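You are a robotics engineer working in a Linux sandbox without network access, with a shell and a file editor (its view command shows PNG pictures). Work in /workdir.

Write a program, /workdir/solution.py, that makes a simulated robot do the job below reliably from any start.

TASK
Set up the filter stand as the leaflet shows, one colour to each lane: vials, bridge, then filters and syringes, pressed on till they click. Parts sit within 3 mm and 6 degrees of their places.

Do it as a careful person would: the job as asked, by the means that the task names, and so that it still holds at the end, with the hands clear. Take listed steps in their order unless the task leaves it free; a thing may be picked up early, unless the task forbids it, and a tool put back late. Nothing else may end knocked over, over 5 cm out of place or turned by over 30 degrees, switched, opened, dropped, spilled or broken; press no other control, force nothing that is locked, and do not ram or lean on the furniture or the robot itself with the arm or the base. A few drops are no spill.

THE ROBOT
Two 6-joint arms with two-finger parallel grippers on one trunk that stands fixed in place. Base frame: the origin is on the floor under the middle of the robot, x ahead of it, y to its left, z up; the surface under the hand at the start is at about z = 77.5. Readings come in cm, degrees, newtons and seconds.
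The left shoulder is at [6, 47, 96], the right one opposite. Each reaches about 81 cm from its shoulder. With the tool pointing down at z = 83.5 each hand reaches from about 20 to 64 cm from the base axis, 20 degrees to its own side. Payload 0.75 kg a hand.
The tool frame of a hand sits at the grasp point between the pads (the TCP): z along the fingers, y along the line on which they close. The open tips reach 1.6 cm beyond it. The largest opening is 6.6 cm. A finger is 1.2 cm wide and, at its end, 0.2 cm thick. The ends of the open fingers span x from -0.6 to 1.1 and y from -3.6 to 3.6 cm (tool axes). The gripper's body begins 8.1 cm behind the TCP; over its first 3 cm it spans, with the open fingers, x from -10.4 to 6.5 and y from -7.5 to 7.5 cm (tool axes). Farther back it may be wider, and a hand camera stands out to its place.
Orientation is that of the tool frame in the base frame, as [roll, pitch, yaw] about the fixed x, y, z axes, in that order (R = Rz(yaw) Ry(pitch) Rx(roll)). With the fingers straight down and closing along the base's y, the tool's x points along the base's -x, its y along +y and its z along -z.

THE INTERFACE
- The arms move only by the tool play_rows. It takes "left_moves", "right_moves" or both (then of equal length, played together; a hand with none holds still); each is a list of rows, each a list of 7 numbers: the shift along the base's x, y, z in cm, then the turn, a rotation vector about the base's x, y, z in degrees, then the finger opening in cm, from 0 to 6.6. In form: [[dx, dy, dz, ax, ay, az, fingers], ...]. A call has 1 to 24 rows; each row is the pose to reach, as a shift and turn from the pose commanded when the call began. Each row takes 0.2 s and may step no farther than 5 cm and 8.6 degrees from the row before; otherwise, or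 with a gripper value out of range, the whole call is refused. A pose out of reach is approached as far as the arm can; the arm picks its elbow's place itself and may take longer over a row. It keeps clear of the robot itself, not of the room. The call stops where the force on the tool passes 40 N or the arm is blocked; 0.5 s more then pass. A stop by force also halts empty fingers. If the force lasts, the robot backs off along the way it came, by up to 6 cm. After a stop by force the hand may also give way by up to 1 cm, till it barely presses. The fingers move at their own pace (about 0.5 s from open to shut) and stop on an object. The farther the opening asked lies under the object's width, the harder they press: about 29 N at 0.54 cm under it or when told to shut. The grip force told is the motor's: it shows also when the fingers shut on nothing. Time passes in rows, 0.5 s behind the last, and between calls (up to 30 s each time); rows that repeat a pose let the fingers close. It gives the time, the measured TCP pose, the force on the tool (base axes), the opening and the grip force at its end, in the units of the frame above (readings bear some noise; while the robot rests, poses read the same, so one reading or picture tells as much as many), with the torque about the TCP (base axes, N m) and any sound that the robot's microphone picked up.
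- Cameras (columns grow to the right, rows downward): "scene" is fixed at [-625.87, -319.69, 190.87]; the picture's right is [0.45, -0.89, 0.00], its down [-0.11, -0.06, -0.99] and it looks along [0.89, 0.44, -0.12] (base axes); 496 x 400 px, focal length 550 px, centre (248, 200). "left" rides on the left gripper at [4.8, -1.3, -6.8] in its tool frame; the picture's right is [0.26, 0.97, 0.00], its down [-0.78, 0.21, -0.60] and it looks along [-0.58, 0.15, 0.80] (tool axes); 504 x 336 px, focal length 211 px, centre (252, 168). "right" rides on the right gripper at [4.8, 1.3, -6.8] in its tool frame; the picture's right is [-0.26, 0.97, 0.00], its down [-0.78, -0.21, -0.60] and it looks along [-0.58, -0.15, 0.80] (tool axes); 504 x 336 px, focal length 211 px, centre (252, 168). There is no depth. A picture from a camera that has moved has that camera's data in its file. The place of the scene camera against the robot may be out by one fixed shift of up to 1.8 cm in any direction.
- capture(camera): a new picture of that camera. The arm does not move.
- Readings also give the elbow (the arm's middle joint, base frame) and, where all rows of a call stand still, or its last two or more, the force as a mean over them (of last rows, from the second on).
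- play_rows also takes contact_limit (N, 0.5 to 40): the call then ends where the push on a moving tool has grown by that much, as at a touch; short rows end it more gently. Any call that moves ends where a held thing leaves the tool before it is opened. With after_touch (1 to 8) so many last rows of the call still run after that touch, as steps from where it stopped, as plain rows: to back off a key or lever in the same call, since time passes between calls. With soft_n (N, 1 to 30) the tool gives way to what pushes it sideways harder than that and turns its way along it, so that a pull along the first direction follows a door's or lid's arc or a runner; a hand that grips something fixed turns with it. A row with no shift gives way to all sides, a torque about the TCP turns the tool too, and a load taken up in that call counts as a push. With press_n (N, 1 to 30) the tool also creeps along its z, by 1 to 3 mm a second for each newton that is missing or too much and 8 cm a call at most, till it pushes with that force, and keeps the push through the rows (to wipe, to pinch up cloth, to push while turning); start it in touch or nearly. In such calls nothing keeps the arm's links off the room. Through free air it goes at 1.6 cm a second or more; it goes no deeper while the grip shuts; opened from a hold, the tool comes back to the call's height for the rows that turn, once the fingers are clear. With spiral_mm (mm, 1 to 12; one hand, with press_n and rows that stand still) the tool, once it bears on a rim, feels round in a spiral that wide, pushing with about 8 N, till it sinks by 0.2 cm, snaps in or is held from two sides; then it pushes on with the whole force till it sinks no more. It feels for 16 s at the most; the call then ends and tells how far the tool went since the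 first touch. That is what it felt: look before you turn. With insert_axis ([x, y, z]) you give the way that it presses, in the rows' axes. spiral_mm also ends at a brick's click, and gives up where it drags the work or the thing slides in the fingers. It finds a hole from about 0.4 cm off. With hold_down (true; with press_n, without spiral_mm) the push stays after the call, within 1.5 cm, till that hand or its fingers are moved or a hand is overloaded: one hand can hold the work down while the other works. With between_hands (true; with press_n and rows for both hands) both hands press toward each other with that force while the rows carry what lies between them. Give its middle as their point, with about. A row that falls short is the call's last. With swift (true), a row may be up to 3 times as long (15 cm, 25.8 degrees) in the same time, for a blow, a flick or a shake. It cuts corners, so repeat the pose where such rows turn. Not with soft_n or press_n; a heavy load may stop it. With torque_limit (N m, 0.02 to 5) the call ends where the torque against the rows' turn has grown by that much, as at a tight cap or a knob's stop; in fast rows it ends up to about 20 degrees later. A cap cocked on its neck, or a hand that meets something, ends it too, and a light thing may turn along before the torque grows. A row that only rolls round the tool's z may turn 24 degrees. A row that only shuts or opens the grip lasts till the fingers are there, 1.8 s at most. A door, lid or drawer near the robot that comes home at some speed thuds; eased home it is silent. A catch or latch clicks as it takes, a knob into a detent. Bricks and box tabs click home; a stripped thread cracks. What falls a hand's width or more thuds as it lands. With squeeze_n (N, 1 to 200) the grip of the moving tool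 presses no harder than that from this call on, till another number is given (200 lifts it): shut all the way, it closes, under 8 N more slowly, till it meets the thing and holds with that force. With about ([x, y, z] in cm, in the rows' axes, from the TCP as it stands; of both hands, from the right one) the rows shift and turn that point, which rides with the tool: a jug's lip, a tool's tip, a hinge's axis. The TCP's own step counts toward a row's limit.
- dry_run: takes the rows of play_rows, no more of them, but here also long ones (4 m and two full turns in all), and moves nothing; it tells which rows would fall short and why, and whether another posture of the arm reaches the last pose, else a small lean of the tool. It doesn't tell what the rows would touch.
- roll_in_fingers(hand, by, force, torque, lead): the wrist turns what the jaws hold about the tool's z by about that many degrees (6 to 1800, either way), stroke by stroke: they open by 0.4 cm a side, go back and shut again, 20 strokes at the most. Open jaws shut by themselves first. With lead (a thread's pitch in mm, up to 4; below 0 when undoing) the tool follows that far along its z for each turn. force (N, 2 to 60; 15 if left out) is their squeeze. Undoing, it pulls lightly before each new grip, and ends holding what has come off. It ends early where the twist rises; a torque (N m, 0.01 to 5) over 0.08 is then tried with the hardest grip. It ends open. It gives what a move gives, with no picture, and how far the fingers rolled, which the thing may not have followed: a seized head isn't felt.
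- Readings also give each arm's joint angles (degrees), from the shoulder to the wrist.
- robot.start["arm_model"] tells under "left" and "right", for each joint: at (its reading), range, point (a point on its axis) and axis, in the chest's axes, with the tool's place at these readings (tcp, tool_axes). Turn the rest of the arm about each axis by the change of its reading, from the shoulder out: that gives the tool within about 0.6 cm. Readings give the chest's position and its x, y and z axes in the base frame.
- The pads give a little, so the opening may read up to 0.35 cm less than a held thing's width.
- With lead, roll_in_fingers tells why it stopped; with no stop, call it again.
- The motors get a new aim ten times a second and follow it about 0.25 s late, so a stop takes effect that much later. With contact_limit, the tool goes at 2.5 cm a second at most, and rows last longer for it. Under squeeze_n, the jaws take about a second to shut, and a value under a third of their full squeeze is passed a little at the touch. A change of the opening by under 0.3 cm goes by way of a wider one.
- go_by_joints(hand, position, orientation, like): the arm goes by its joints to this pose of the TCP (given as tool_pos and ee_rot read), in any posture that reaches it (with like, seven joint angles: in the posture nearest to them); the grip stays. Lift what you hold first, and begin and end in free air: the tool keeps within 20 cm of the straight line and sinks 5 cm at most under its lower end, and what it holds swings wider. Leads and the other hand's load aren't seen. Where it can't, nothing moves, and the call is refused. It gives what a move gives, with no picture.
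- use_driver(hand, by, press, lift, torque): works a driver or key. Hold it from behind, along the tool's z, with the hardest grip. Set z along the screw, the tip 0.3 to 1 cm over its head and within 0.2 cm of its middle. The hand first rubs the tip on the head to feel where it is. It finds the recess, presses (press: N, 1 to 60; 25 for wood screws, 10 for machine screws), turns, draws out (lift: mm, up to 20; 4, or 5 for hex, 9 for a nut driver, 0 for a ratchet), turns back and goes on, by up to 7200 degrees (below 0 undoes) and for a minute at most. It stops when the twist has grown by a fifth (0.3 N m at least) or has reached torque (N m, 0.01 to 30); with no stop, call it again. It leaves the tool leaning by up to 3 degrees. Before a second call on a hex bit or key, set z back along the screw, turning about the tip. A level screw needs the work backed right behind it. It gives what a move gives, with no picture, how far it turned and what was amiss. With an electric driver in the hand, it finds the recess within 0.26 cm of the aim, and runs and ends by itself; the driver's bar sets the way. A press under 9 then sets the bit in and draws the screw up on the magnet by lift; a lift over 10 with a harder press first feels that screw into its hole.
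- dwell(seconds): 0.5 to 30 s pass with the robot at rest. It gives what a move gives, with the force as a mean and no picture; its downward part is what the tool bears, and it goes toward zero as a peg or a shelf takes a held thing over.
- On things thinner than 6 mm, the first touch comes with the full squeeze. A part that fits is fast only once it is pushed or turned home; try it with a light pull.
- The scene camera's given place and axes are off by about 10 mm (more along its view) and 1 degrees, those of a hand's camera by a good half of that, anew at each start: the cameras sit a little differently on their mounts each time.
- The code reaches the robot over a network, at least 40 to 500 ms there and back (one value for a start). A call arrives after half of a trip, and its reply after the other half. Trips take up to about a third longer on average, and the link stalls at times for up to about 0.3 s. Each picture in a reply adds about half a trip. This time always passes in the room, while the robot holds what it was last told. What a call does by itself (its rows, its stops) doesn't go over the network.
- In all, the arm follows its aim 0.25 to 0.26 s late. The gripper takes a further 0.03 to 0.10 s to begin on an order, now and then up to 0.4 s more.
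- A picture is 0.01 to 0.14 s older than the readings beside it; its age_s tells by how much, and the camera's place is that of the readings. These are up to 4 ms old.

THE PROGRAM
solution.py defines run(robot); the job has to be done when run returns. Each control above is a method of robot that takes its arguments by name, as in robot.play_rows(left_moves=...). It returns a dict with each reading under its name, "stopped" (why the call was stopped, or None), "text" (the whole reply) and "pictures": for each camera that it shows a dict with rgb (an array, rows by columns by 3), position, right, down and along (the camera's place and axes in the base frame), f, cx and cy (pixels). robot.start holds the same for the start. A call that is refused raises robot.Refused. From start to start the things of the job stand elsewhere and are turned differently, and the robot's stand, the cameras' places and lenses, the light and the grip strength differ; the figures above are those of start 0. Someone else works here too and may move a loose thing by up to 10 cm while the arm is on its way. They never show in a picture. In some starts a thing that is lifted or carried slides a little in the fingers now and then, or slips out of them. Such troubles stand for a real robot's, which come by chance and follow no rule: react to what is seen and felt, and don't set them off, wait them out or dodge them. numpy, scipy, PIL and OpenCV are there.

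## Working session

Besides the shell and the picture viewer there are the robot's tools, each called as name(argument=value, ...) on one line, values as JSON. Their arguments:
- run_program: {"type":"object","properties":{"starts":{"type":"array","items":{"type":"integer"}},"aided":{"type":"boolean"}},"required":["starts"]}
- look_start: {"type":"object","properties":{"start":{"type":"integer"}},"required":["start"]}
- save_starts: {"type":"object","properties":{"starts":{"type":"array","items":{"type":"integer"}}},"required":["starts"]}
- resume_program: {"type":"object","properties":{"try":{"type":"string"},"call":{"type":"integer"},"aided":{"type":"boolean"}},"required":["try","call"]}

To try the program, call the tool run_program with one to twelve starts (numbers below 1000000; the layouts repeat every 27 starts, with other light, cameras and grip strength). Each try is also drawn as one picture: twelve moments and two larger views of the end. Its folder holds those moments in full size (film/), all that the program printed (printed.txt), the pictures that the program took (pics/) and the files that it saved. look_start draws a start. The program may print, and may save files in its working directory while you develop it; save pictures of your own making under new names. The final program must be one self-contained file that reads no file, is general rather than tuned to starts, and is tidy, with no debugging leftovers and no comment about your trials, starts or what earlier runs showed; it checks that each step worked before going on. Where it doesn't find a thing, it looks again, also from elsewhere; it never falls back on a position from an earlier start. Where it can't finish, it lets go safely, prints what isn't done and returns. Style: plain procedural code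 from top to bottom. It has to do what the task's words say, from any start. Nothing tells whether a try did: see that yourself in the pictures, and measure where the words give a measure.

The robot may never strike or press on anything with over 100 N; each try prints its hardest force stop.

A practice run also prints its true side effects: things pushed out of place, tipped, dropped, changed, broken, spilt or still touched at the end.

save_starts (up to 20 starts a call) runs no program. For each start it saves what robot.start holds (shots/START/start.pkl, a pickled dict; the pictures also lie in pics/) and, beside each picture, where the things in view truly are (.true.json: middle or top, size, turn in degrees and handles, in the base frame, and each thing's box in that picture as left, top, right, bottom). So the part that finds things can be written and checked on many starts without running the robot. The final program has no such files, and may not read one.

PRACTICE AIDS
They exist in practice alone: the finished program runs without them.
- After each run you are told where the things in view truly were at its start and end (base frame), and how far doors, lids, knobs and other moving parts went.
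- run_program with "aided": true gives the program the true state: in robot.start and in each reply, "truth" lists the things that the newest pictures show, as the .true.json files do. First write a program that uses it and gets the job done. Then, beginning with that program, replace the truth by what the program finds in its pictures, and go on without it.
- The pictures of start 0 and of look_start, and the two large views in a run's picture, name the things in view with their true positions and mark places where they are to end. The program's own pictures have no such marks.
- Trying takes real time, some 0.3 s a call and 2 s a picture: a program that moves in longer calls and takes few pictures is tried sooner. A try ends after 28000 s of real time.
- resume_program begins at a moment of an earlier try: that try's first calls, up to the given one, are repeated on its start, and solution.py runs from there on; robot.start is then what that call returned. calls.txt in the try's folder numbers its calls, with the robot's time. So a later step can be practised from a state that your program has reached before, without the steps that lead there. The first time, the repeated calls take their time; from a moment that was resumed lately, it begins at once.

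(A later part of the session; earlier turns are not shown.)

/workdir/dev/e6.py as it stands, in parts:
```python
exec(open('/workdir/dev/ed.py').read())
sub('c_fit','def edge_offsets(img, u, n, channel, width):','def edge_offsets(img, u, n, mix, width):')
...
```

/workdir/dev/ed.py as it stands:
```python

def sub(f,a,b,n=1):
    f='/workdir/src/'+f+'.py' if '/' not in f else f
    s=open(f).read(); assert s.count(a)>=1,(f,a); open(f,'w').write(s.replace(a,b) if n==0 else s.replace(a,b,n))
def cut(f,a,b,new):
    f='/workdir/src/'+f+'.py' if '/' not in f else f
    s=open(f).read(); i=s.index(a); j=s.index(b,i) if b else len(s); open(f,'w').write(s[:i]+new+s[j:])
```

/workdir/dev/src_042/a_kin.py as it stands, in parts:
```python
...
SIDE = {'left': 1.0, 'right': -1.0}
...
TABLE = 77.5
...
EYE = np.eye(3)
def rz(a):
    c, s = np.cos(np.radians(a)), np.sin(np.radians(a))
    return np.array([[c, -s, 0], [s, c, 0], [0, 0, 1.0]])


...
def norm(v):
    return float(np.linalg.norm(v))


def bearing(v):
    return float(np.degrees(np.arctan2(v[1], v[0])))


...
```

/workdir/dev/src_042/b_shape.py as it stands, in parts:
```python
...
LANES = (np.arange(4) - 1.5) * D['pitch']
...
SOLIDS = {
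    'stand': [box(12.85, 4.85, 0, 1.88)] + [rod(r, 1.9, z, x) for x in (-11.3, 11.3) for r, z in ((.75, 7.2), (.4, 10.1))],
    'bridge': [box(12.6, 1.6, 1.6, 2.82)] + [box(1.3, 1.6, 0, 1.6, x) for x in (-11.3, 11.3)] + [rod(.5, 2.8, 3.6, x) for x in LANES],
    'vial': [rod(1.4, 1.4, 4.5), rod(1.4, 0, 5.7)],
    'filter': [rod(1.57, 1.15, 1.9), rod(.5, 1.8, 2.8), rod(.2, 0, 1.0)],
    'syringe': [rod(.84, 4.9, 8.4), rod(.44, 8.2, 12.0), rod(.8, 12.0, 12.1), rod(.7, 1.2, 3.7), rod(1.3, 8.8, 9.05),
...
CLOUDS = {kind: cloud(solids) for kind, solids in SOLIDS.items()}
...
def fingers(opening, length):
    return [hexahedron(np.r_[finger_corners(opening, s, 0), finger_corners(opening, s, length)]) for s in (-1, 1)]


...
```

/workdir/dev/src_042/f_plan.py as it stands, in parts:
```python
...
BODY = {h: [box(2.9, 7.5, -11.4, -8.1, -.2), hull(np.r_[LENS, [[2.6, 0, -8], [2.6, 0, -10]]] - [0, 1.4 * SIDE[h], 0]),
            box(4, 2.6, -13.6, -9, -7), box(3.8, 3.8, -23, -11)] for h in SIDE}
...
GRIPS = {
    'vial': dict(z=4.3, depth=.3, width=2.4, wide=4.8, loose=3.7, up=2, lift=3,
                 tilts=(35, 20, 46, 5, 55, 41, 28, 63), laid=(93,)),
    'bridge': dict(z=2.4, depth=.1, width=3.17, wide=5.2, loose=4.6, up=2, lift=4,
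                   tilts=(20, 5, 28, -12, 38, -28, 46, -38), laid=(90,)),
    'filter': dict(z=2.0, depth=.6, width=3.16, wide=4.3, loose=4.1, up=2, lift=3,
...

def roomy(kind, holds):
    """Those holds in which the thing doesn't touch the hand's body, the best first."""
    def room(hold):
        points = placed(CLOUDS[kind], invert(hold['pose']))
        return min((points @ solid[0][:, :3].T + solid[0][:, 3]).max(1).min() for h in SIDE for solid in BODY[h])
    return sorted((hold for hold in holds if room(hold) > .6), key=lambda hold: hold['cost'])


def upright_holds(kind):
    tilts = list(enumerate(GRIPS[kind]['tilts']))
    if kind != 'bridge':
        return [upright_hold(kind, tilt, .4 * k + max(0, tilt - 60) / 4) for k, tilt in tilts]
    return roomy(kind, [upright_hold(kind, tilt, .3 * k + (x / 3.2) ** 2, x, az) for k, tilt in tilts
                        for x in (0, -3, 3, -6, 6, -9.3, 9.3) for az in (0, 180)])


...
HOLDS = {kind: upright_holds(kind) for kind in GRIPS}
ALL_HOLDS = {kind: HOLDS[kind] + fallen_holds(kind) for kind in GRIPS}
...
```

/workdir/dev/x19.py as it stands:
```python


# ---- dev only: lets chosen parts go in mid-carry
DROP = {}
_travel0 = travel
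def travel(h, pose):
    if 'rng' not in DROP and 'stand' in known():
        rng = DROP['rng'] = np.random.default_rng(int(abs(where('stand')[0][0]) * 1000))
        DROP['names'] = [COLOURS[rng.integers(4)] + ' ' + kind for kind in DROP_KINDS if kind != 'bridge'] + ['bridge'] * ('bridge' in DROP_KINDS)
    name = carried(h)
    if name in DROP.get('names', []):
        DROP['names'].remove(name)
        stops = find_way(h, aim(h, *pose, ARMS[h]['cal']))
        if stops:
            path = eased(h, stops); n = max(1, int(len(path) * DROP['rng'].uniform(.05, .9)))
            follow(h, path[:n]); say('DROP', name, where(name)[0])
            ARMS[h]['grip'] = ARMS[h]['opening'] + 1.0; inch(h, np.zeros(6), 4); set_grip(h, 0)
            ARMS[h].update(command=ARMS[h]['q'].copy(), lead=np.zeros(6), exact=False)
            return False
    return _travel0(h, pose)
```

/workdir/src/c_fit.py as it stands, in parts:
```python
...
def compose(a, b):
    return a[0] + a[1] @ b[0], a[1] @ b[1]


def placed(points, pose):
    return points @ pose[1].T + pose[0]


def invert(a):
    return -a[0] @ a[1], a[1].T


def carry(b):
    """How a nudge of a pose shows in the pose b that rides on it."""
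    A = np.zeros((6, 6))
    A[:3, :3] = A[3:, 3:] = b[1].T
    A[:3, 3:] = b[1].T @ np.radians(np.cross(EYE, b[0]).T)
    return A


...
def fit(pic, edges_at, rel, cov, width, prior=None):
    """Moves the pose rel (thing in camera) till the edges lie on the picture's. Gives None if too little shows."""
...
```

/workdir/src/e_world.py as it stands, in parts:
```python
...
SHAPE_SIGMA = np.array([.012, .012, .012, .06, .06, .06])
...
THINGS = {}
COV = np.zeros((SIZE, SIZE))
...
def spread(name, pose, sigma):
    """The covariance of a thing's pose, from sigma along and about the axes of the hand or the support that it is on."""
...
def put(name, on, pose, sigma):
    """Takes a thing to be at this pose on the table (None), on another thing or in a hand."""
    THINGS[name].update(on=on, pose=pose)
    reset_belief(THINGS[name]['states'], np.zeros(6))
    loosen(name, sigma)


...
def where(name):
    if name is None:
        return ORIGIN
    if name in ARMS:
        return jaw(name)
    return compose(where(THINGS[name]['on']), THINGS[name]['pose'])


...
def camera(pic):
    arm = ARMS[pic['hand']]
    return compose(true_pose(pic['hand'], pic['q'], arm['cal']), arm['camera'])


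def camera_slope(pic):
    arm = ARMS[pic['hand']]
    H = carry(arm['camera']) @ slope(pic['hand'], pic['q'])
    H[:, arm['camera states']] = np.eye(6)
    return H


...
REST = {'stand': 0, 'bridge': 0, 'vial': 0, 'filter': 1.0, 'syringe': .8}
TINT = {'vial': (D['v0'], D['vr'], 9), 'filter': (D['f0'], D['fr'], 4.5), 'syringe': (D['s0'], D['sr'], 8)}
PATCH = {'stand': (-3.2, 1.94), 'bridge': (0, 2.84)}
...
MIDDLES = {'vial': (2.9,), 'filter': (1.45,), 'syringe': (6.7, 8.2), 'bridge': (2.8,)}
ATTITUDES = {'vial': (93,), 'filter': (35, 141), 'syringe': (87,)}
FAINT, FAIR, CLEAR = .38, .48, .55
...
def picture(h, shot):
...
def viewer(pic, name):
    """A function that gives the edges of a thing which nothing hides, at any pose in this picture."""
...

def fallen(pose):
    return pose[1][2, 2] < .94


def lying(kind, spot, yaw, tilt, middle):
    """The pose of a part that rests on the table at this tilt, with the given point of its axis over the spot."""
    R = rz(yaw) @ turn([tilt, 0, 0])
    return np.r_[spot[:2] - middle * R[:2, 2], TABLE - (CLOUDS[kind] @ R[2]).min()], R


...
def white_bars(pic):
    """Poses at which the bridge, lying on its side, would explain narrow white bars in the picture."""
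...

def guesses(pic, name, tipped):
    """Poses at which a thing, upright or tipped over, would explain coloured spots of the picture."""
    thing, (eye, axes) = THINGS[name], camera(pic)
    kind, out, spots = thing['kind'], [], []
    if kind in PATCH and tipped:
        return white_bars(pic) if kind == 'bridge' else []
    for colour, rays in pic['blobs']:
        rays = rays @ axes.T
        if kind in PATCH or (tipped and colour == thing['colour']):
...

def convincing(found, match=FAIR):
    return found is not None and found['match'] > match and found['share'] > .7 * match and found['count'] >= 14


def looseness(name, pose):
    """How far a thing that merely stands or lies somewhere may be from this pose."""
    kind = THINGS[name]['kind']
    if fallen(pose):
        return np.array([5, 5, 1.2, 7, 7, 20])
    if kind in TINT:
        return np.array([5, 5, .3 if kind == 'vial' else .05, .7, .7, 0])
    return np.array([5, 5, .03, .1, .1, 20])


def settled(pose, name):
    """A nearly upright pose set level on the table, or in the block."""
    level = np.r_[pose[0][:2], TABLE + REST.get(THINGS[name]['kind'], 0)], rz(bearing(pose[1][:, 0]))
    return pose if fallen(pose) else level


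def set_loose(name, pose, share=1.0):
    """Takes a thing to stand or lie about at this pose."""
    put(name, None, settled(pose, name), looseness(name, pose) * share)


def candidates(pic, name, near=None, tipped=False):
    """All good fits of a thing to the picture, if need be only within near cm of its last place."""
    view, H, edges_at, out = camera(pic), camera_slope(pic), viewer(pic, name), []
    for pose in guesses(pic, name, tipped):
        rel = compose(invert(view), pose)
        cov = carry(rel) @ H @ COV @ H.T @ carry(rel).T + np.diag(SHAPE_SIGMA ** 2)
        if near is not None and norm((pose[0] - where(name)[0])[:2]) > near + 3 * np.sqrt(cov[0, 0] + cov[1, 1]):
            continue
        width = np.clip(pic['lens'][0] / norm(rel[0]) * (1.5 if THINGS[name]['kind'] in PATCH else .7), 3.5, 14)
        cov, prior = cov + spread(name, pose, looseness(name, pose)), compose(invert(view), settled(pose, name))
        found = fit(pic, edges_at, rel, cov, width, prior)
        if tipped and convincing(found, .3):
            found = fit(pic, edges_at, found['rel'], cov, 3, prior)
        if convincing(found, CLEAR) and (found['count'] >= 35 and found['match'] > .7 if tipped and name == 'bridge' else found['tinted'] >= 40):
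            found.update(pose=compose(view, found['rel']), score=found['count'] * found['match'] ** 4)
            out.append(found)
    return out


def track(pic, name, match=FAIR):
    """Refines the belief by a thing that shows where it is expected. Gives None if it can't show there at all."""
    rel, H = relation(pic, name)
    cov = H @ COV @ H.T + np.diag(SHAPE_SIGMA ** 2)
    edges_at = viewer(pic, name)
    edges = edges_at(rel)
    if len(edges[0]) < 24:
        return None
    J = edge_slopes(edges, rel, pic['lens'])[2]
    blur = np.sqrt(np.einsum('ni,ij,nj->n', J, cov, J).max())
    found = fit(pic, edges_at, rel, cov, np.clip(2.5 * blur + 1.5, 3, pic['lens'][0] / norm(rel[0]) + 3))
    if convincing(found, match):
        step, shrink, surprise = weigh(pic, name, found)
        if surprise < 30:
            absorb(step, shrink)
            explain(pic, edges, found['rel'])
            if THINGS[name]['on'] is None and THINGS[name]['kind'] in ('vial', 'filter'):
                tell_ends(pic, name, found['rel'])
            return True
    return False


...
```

View /workdir/view/a.png

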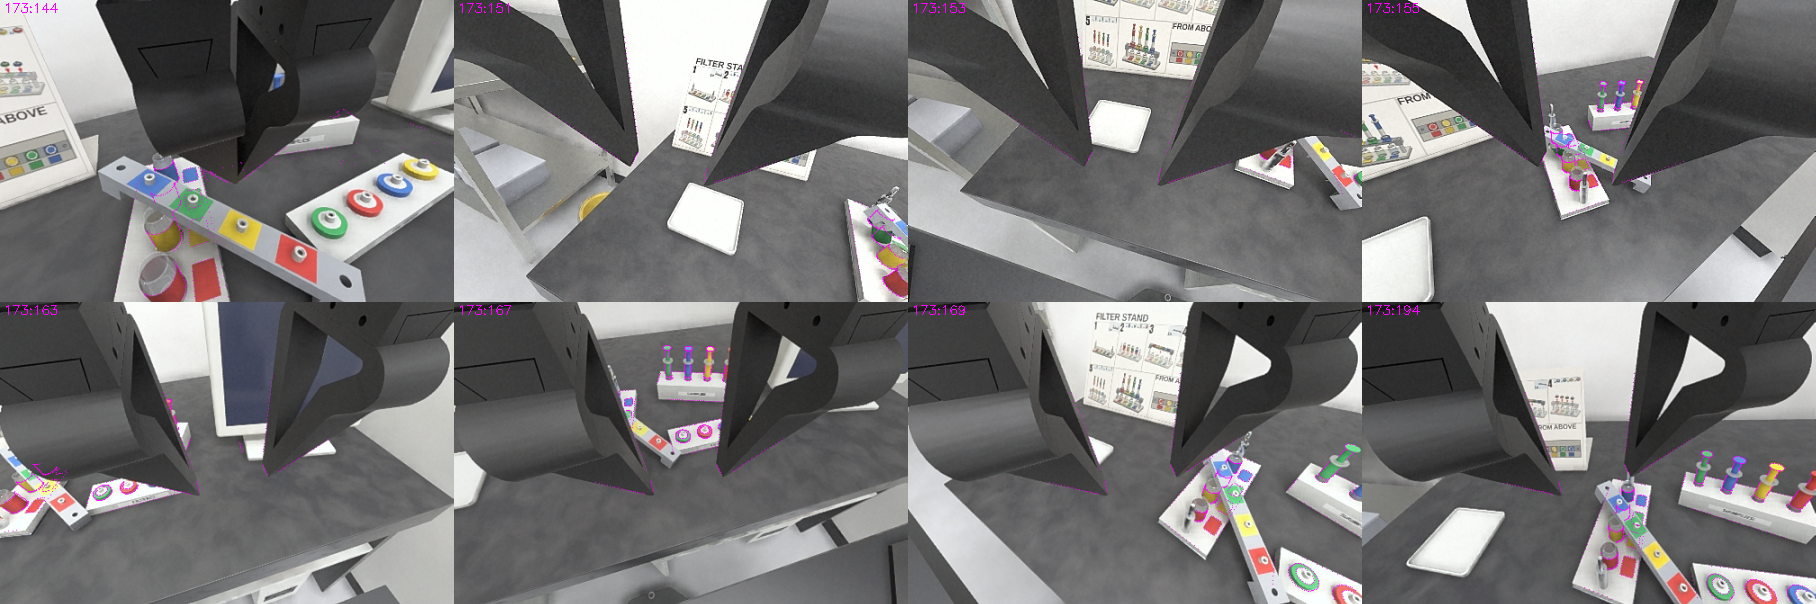

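```bash
cd /workdir && cat > /tmp/e.py <<'E'
exec(open('/workdir/dev/ed.py').read())
sub('e_world','''def fallen(pose):
    return pose[1][2, 2] < .94
''','''def fallen(pose):
    """Whether a loose thing at this pose has tipped over, or come to rest on something else."""
    return pose[1][2, 2] < .94 or pose[0][2] > TABLE + 1.6
''')
cut('e_world','def guesses(','def convincing','''def coloured_spots(pic, colours, z, area, radius=0):
    """Colour and place of the spots of about this area, were they at the height z; with radius, by a round thing's foot."""
    (eye, axes), spots = camera(pic), []
    for colour, rays in pic['blobs']:
        rays = rays @ axes.T
        ray = rays[np.argmin(rays[:, 2] / np.linalg.norm(rays, axis=1))] if radius else rays.mean(0)
        depth = (TABLE + z - eye[2]) / min(ray[2], -1e-3)
        spot = eye + depth * ray + radius * np.r_[ray[:2], 0] / norm(ray[:2])
        size = len(rays) * (depth / pic['lens'][0]) ** 2 / norm(ray)
        if colour in colours and 15 < spot[0] < 85 and abs(spot[1]) < 85 and .15 < size / area < 2.5:
            spots.append((colour, spot))
    return spots


def patch_rows(pic, kind):
    """Level poses at which the stand or the bridge would explain pairs of coloured patches."""
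    eye, spots, out = camera(pic)[0], coloured_spots(pic, range(4), PATCH[kind][1], 5.5), []
    for (i, a), (j, b) in sorted(((a, b) for a in spots for b in spots if a[0] < b[0]), key=lambda v: v[0][0] - v[1][0]):
        scale, R = (LANES[j] - LANES[i]) / max(norm(b - a), .1), rz(bearing(b - a))
        p = eye + ((a + b) / 2 - eye) * (scale if j - i > 1 else 1) - R @ [(LANES[i] + LANES[j]) / 2, *PATCH[kind]]
        if .7 < scale < 1.3 and all(norm(p - other[0]) > 4 or norm(R - other[1]) > .3 for other in out):
            out.append((p, R))
    return out


def guesses(pic, name, tipped):
    """Poses at which a thing, upright or fallen, would explain something in the picture."""
    kind, colour = THINGS[name]['kind'], THINGS[name]['colour']
    if not tipped and kind in PATCH:
        return patch_rows(pic, kind)
    if not tipped:
        z, radius, area = TINT[kind]
        spots = coloured_spots(pic, [colour], REST[kind] + z, area, radius)
        return [(np.r_[spot[:2], TABLE + REST[kind]], EYE) for _, spot in spots]
    if kind == 'bridge':
        return white_bars(pic) + [pose for pose in patch_rows(pic, kind) if fallen(pose)]
    return [lying(kind, spot, *way) for _, spot in coloured_spots(pic, [colour], 1.5, 8) if spot[0] < 70
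            for way in itertools.product(range(0, 360, 20), ATTITUDES[kind], MIDDLES[kind])]


''')
cut('e_world','def looseness(','def track(','''def looseness(name, pose):
    """How far a thing that merely stands or lies somewhere may be from this pose."""
    kind = THINGS[name]['kind']
    if fallen(pose):
        return np.array([5, 5, 3, 12, 12, 20] if pose[0][2] > TABLE + 2 else [5, 5, 1.2, 7, 7, 20])
    if kind in TINT:
        return np.array([5, 5, .3 if kind == 'vial' else .05, .7, .7, 0])
    return np.array([5, 5, .03, .1, .1, 20])


def settled(pose, name, tipped):
    """The pose of a thing that hasn't fallen, set level on the table or in its block."""
    level = np.r_[pose[0][:2], TABLE + REST.get(THINGS[name]['kind'], 0)], rz(bearing(pose[1][:, 0]))
    return pose if tipped else level


def set_loose(name, pose, share=1.0):
    """Takes a thing to stand or lie about at this pose."""
    put(name, None, settled(pose, name, fallen(pose)), looseness(name, pose) * share)


def candidates(pic, name, near=None, tipped=False):
    """All good fits of a thing to the picture, if need be only within near cm of its last place."""
    view, H, edges_at, out = camera(pic), camera_slope(pic), viewer(pic, name), []
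    for pose in guesses(pic, name, tipped):
        rel, rest = compose(invert(view), pose), settled(pose, name, tipped)
        cov = carry(rel) @ H @ COV @ H.T @ carry(rel).T + np.diag(SHAPE_SIGMA ** 2)
        if near is not None and norm((pose[0] - where(name)[0])[:2]) > near + 3 * np.sqrt(cov[0, 0] + cov[1, 1]):
            continue
        width = np.clip(pic['lens'][0] / norm(rel[0]) * (1.5 if THINGS[name]['kind'] in PATCH else .7), 3.5, 14)
        cov, prior = cov + spread(name, pose, looseness(name, rest)), compose(invert(view), rest)
        found = fit(pic, edges_at, rel, cov, width, prior)
        if tipped and convincing(found, .3):
            found = fit(pic, edges_at, found['rel'], cov, 3, prior)
        white = tipped and name == 'bridge' and convincing(found, .7) and found['count'] >= 35
        if white or (convincing(found, CLEAR) and found['tinted'] >= 40):
            found.update(pose=settled(compose(view, found['rel']), name, tipped), score=found['count'] * found['match'] ** 4)
            out.append(found)
    return out


''')
sub('f_plan','''    """Those holds in which the thing doesn't touch the hand's body, the best first."""
    def room(hold):
        points = placed(CLOUDS[kind], invert(hold['pose']))
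        return min((points @ solid[0][:, :3].T + solid[0][:, 3]).max(1).min() for h in SIDE for solid in BODY[h])
    return sorted((hold for hold in holds if room(hold) > .6), key=lambda hold: hold['cost'])
''','''    """Those holds in which the thing touches neither the hand's body nor the open fingers, the best first."""
    def room(hold, solids):
        points = placed(np.concatenate([solid[3] for solid in SOLIDS[kind]]), invert(hold['pose']))
        return min((points @ solid[0][:, :3].T + solid[0][:, 3]).max(1).min() for solid in solids)
    holds = [hold for hold in holds if room(hold, BODY['left'] + BODY['right']) > .6 and room(hold, fingers(hold['wide'], 6)) > 0]
    return sorted(holds, key=lambda hold: hold['cost'])
''')
E
cat > /tmp/h.py <<'E'
exec(open('/workdir/dev/an.py').read())
for k in GRIPS: print(k,len(HOLDS[k]),len(ALL_HOLDS[k]))
print(sorted(set(round(np.degrees(np.arccos(-h['pose'][1][2,2]))) for h in ALL_HOLDS['bridge'][len(HOLDS['bridge']):])))
for h in ALL_HOLDS['bridge'][len(HOLDS['bridge']):][:20]:
    P=placed(np.concatenate([s[3] for s in fingers(.9,6)]),h['pose']); Q=placed(np.concatenate([s[3] for s in fingers(2.8,6)]),h['pose'])
    b=SOLIDS['bridge'][0][0]
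    print(h['pose'][1][:,2],h['pose'][1][:,0],h['pose'][0],'gap %.2f %.2f'%((P@b[:,:3].T+b[:,3]).max(1).min(),(Q@b[:,:3].T+b[:,3]).max(1).min()))
E
python3 /tmp/h.py | head -5; python3 /tmp/e.py; python3 /tmp/h.py; cat dev/q10.py
```

```text
vial 8 116
bridge 94 238
filter 6 78
syringe 5 99
[5, 15, 25, 35, 45, 55, 65, 75, 85, 95, 105, 115, 125, 135, 145, 155, 165, 175]
vial 8 116
bridge 94 158
filter 6 55
syringe 5 98
[5, 15, 25, 35, 45, 55, 65, 75, 175]
[-0.    0.09  1.  ] [ 0.   -1.    0.09] [-2.5   0.16  2.55] gap -0.55 -0.55
[-0.    0.91 -0.42] [-0.    0.42  0.91] [-2.5  -1.01  3.77] gap 0.08 0.08
[-0.    0.82 -0.57] [-0.    0.57  0.82] [-2.5  -0.96  3.94] gap 0.05 0.05
[-0.    0.71 -0.71] [-0.    0.71  0.71] [-2.5  -0.88  4.1 ] gap 0.04 0.04
[-0.    0.57 -0.82] [-0.    0.82  0.57] [-2.5  -0.78  4.25] gap 0.05 0.05
[-0.    0.42 -0.91] [-0.    0.91  0.42] [-2.5  -0.65  4.37] gap 0.08 0.08
[-0.    0.26 -0.97] [-0.    0.97  0.26] [-2.5  -0.5   4.47] gap 0.13 0.13
[-0.    0.09 -1.  ] [-0.    1.    0.09] [-2.5  -0.34  4.54] gap 0.20 0.20
[ 0.   -0.09 -1.  ] [-0.    1.   -0.09] [-2.5  -0.16  4.59] gap 0.20 0.20
[ 0.   -0.26 -0.97] [-0.    0.97 -0.26] [-2.5   0.02  4.6 ] gap 0.13 0.13
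[ 0.   -0.42 -0.91] [-0.    0.91 -0.42] [-2.5   0.2   4.58] gap 0.08 0.08
[ 0.   -0.57 -0.82] [-0.    0.82 -0.57] [-2.5   0.37  4.53] gap 0.05 0.05
[ 0.   -0.71 -0.71] [-0.    0.71 -0.71] [-2.5   0.53  4.45] gap 0.04 0.04
[ 0.   -0.82 -0.57] [-0.    0.57 -0.82] [-2.5   0.68  4.35] gap 0.06 0.06
[ 0.   -0.91 -0.42] [-0.    0.42 -0.91] [-2.5   0.8   4.22] gap 0.09 0.09
[ 0.   -0.97 -0.26] [-0.    0.26 -0.97] [-2.5   0.9   4.07] gap 0.14 0.14
[-0.   -0.09  1.  ] [0.   1.   0.09] [-2.5  -0.16  2.55] gap -0.55 -0.55
[-0.   -0.91 -0.42] [-0.   -0.42  0.91] [-2.5   1.01  3.77] gap 0.08 0.08
[-0.   -0.82 -0.57] [-0.   -0.57  0.82] [-2.5   0.96  3.94] gap 0.05 0.05
[-0.   -0.71 -0.71] [-0.   -0.71  0.71] [-2.5   0.88  4.1 ] gap 0.04 0.04
exec(open('/workdir/dev/an.py').read())
ims=[];lab=[]
for tag in sys.argv[1:]:
    L=loadlog(tag); i0=len(L)-48 if '038' in tag else 153; T=alltruth(L[i0:]); j=restore(L,len(L)-1); BARE[:]=L[j][2]['belief'][3]; pics=[]
    THINGS['bridge'].update(on=None,pose=None)
    for i in range(i0,len(L)):
        if L[i][0]=='capture':
            h=L[i][1]['camera']; pic=picture(h,L[i][2]['pictures'][h]); pics.append(pic)
            for n in known():
                if n!='monitor' and norm(where(n)[0]-camera(pic)[0])<55: age(pic); track(pic,n)
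    t=time.time(); print(tag,[(x['centre'],x['yaw'],x['tilt']) for x in T if x['name']=='port bridge'][-1:])
    for k,pic in enumerate(pics):
        for f in candidates(pic,'bridge',None,True): print('  ',k,(f['pose'][0]+1.8*f['pose'][1][:,2]).round(1),'yaw %.0f m %.2f n %d score %.0f'%(bearing(f['pose'][1][:,0]),f['match'],f['count'],f['score']))
    print(' t %.0f'%(time.time()-t))
    if recover('bridge',pics,45):
        p,R=where('bridge'); print(' ->',p+1.8*R[:,2],bearing(R[:,0]),R[2],np.sqrt(np.diag(COV)[THINGS['bridge']['states']]))
        for pic in sorted(pics,key=lambda p:-len(viewer(p,'bridge')(relation(p,'bridge')[0])[0])/norm(relation(p,'bridge')[0][0]))[:2]:
            ims.append(overlay(pic,2,['bridge'])); lab.append(tag[-3:])
        if '038' in tag:
            for m in PARTS[:4]: THINGS[m].update(on='stand',pose=seat(m)[1])
        n='bridge'
        for leg in range(4):
            t=time.time(); cost,h,tw,k,pl=plan_righting(n) if fallen(where(n)) else plan_route(n)
            if not h: print('NO PLAN',time.time()-t); break
            g=seat_pose(pl); H=ALL_HOLDS[n][k]['pose']; A=applied(where(n),tw,H)
            print('   %.0f %s hold'%(cost,h),H[0],H[1][:,2],'world z',A[1][:,2],'x',A[1][:,0],'->',pl[0],g[0],'yaw %.0f'%bearing(g[1][:,0]),g[1][2],'%.0fs'%(time.time()-t))
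            if pl[0]: break
            THINGS[n]['pose']=g
if ims: mont(ims,'/workdir/view/a.png',2,.75,lab)
```

```bash
cd /workdir && cat > /tmp/e.py <<'E'
exec(open('/workdir/dev/ed.py').read())
cut('f_plan','def roomy(','def upright_holds','''def distance(points, solids):
    """About how near the points come to the solids; below 0 if one lies inside."""
    return min((points @ solid[0][:, :3].T + solid[0][:, 3]).max(1).min() for solid in solids)


def roomy(kind, holds):
    """Those holds in which the thing touches neither the hand's body nor the open fingers, the best first."""
    def free(hold):
        tips = np.concatenate([finger[3] for finger in fingers(hold['wide'], 6)])
        return (distance(placed(CLOUDS[kind], invert(hold['pose'])), BODY['left'] + BODY['right']) > .6
                and distance(placed(tips, hold['pose']), SOLIDS[kind]) > 0)
    return sorted(filter(free, holds), key=lambda hold: hold['cost'])


''')
E
python3 /tmp/e.py; python3 /tmp/h.py | head -5; sed -i "s/i0=len(L)-48 if '038' in tag else 153/i0=len(L)-48 if '038' in tag else 153 if '037' in tag else 147; L=L[:160] if tag=='042_start162' else L/" dev/q10.py; python3 dev/q10.py 042_start173 042_start162 037_start137 2>&1 | cut -c1-200
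```

```text
vial 8 116
bridge 94 158
filter 6 48
syringe 5 99
[5, 15, 25, 35, 45, 55, 65, 75, 85]
042_start173 [([49.9, -11.1, 82.8], 40.0, 17)]
   3 [ 50.  -11.4  82.7] yaw 40 m 0.89 n 120 score 75
   4 [ 50.  -11.4  82.7] yaw 40 m 0.97 n 145 score 126
   6 [ 21.9 -17.9  79. ] yaw 91 m 0.78 n 67 score 25
   6 [ 22.5 -22.6  78.2] yaw -90 m 0.81 n 69 score 30
   8 [ 50.  -11.4  82.8] yaw 40 m 0.98 n 165 score 152
   10 [ 49.9 -11.3  82.8] yaw 40 m 0.89 n 138 score 85
   11 [ 50.  -11.3  82.8] yaw 40 m 0.97 n 154 score 135
   12 [ 50.  -11.3  82.8] yaw 40 m 0.98 n 166 score 153
   13 [ 49.8 -11.4  82.9] yaw 40 m 0.93 n 160 score 118
   14 [68.7 37.3 79. ] yaw -89 m 0.90 n 54 score 35
   17 [ 50.  -11.4  82.8] yaw 40 m 0.91 n 148 score 100
   18 [ 50.1 -11.4  82.6] yaw 40 m 0.90 n 82 score 53
   21 [ 50.  -11.4  82.9] yaw 40 m 0.97 n 120 score 108
   22 [ 50.  -11.4  82.8] yaw 40 m 0.96 n 143 score 120
 t 22
 -> [ 49.98 -11.35  82.75] 40.3254823875654 [0.27 0.12 0.96] [0.19 0.2  0.07 0.24 0.1  0.31]
   7 right hold [-2.8   0.    2.58] [ 0.34  0.   -0.94] world z [ 0.37  0.47 -0.81] x [-0.65 -0.49 -0.58] -> stand [55.32 -7.15 84.59] yaw -10 [0. 0. 1.] 25s
042_start162 [([55.6, 29.4, 79.2], -9.0, 96)]
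   1 [55.2 29.6 79.2] yaw -9 m 0.96 n 46 score 39
   2 [56.1 29.5 79.1] yaw -7 m 0.90 n 63 score 41
   3 [ 40.2 -34.8  78.7] yaw -102 m 0.79 n 46 score 18
   4 [55.2 29.7 79.1] yaw -9 m 0.95 n 73 score 59
   4 [52.2 29.2 79.2] yaw 172 m 0.73 n 59 score 17
   5 [55.  29.5 79.4] yaw -8 m 0.89 n 62 score 38
 t 6
 -> [55.16 29.71 79.25] -8.754420921182026 [-0.    0.99 -0.11] [0.33 0.09 0.22 0.74 0.4  0.24]
   32 left hold [2.5  0.97 3.91] [ 0.   -1.   -0.09] world z [ 0.03  0.19 -0.98] x [0.15 0.97 0.19] -> None [40.42 13.4  79.1 ] yaw -60 [0. 1. 0.] 6s
   23 left hold [-2.5   0.88  4.1 ] [-0.   -0.71 -0.71] world z [ 0.61  0.35 -0.71] x [-0.61 -0.35 -0.71] -> None [38.  16.  77.5] yaw -60 [0. 0. 1.] 5s
   1 left hold [0.2  0.   2.58] [ 0.34  0.   -0.94] world z [ 0.17 -0.3  -0.94] x [-0.47  0.81 -0.34] -> stand [59.06 15.88 84.62] yaw 10 [-0.  0.  1.] 0s
037_start137 [([38.0, 4.0, 79.1], 165.0, 90)]
   2 [37.9  4.2 79.2] yaw -15 m 0.86 n 36 score 19
   3 [37.8  4.2 79.3] yaw -15 m 0.93 n 57 score 43
   4 [41.3  3.3 79.1] yaw -15 m 0.74 n 42 score 12
 t 6
 -> [37.84  4.22 79.14] -14.69567302705795 [0. 1. 0.] [0.27 0.17 0.21 1.25 0.35 0.32]
   20 right hold [2.5  0.68 4.35] [ 0.   -0.82 -0.57] world z [ 0.15  0.55 -0.82] x [0.21 0.79 0.57] -> None [30.  -8.  77.5] yaw -90 [0. 0. 1.] 49s
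   3 left hold [-2.83  0.    2.61] [ 0.47  0.   -0.88] world z [-0.   -0.47 -0.88] x [ 0.    0.88 -0.47] -> stand [57.58  2.39 84.59] yaw -68 [0. 0. 1.] 0s
```

```bash
cd /workdir && sed -i "s/distance(placed(tips, hold\['pose'\]), SOLIDS\[kind\]) > 0)/distance(placed(tips, hold['pose']), SOLIDS[kind]) > .03)/" src/f_plan.py && python3 /tmp/h.py | head -5; cat dev/p8.py; ls runs | grep -E "^0(3[0-9]|40)" | tr '\n' ' '
```

```text
vial 8 116
bridge 94 154
filter 6 46
syringe 5 97
[5, 15, 25, 35, 45, 55, 65, 75]
# recover + plan on the drop runs, each fallen part on its own
exec(open('/workdir/dev/an.py').read())
for tag in sys.argv[1:]:
    L=loadlog('038_start'+tag); i0=len(L)-48; T=alltruth(L[i0:]); j=restore(L,len(L)-1); BARE[:]=L[j][2]['belief'][3]
    lost=[n for n in PARTS+['bridge'] if n not in known()]; pics=[]
    for i in range(i0,len(L)):
        if L[i][0]=='capture':
            h=L[i][1]['camera']; pic=picture(h,L[i][2]['pictures'][h]); pics.append(pic)
            for n in known():
                if n!='monitor' and norm(where(n)[0]-camera(pic)[0])<55: age(pic); track(pic,n)
    base={n:dict(t) for n,t in THINGS.items()}
    for n in lost:
        if n=='bridge': continue
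        THINGS.update({m:dict(t) for m,t in base.items()}); kind=THINGS[n]['kind']
        if not recover(n,pics,45): print(tag,n,'not found'); continue
        p,R=where(n); c=p+R[:,2]*{'vial':2.85,'filter':1.4,'syringe':6.1,'bridge':1.8}[kind]
        x=min([x for x in T if TN.get(x['name'])==kind],key=lambda x:norm(c-x['centre']))
        out='%s %-14s at %s err %.1f tilt %.0f/%d ends %.1f'%(tag,n,c.round(),norm(c-x['centre']),np.degrees(np.arccos(R[2,2])),x['tilt'],THINGS[n]['ends'])
        for k in GRIPS:
            if k==kind: break
            for m in NAMES:
                if THINGS[m]['kind']==k: THINGS[m].update(on=seat(m)[0],pose=seat(m)[1])
        for leg in range(4):
            if not fallen(where(n)): break
            t=time.time(); cost,h,tw,k,pl=plan_righting(n)
            if not h: out+=' | NO PLAN'; break
            H=ALL_HOLDS[kind][k]['pose'][1]; g=seat_pose(pl)
            out+=' | w%.1f'%ALL_HOLDS[kind][k]['wide']+' %.0f %s th%.0f -> %s %s t%.0f (%.0fs)'%(cost,h[0],np.degrees(np.arctan2(H[0,2],-H[2,2])),pl[0],g[0][:2].round(),np.degrees(np.arccos(min(1,g[1][2,2]))),time.time()-t)
            THINGS[n]['pose']=g
        print(out,flush=True)
030_start131 031_start131 032_start131 033_start112 034_start112 035_start131 036_start131 037_start135 037_start137 037_start138 037_start140 037_start144 037_start150 037_start151 037_start152 037_start153 037_start155 037_start156 037_start157 038_start162 038_start163 038_start165 038_start166 038_start168 038_start170 038_start173 038_start175 039_start189 039_start190 039_start192 039_start194 039_start195 039_start196 039_start197 040_start3 
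```

```bash
cd /workdir && (python3 dev/p8.py 162 163 165 166 168 170 173 175 > /tmp/p8.txt 2>&1 &); (cat src/*.py; echo "DROP_KINDS = ('bridge',)"; cat dev/x19.py dev/tail.py) > solution.py && python3 -c "compile(open('solution.py').read(),'s','exec')"
```

```text
(no output)
```

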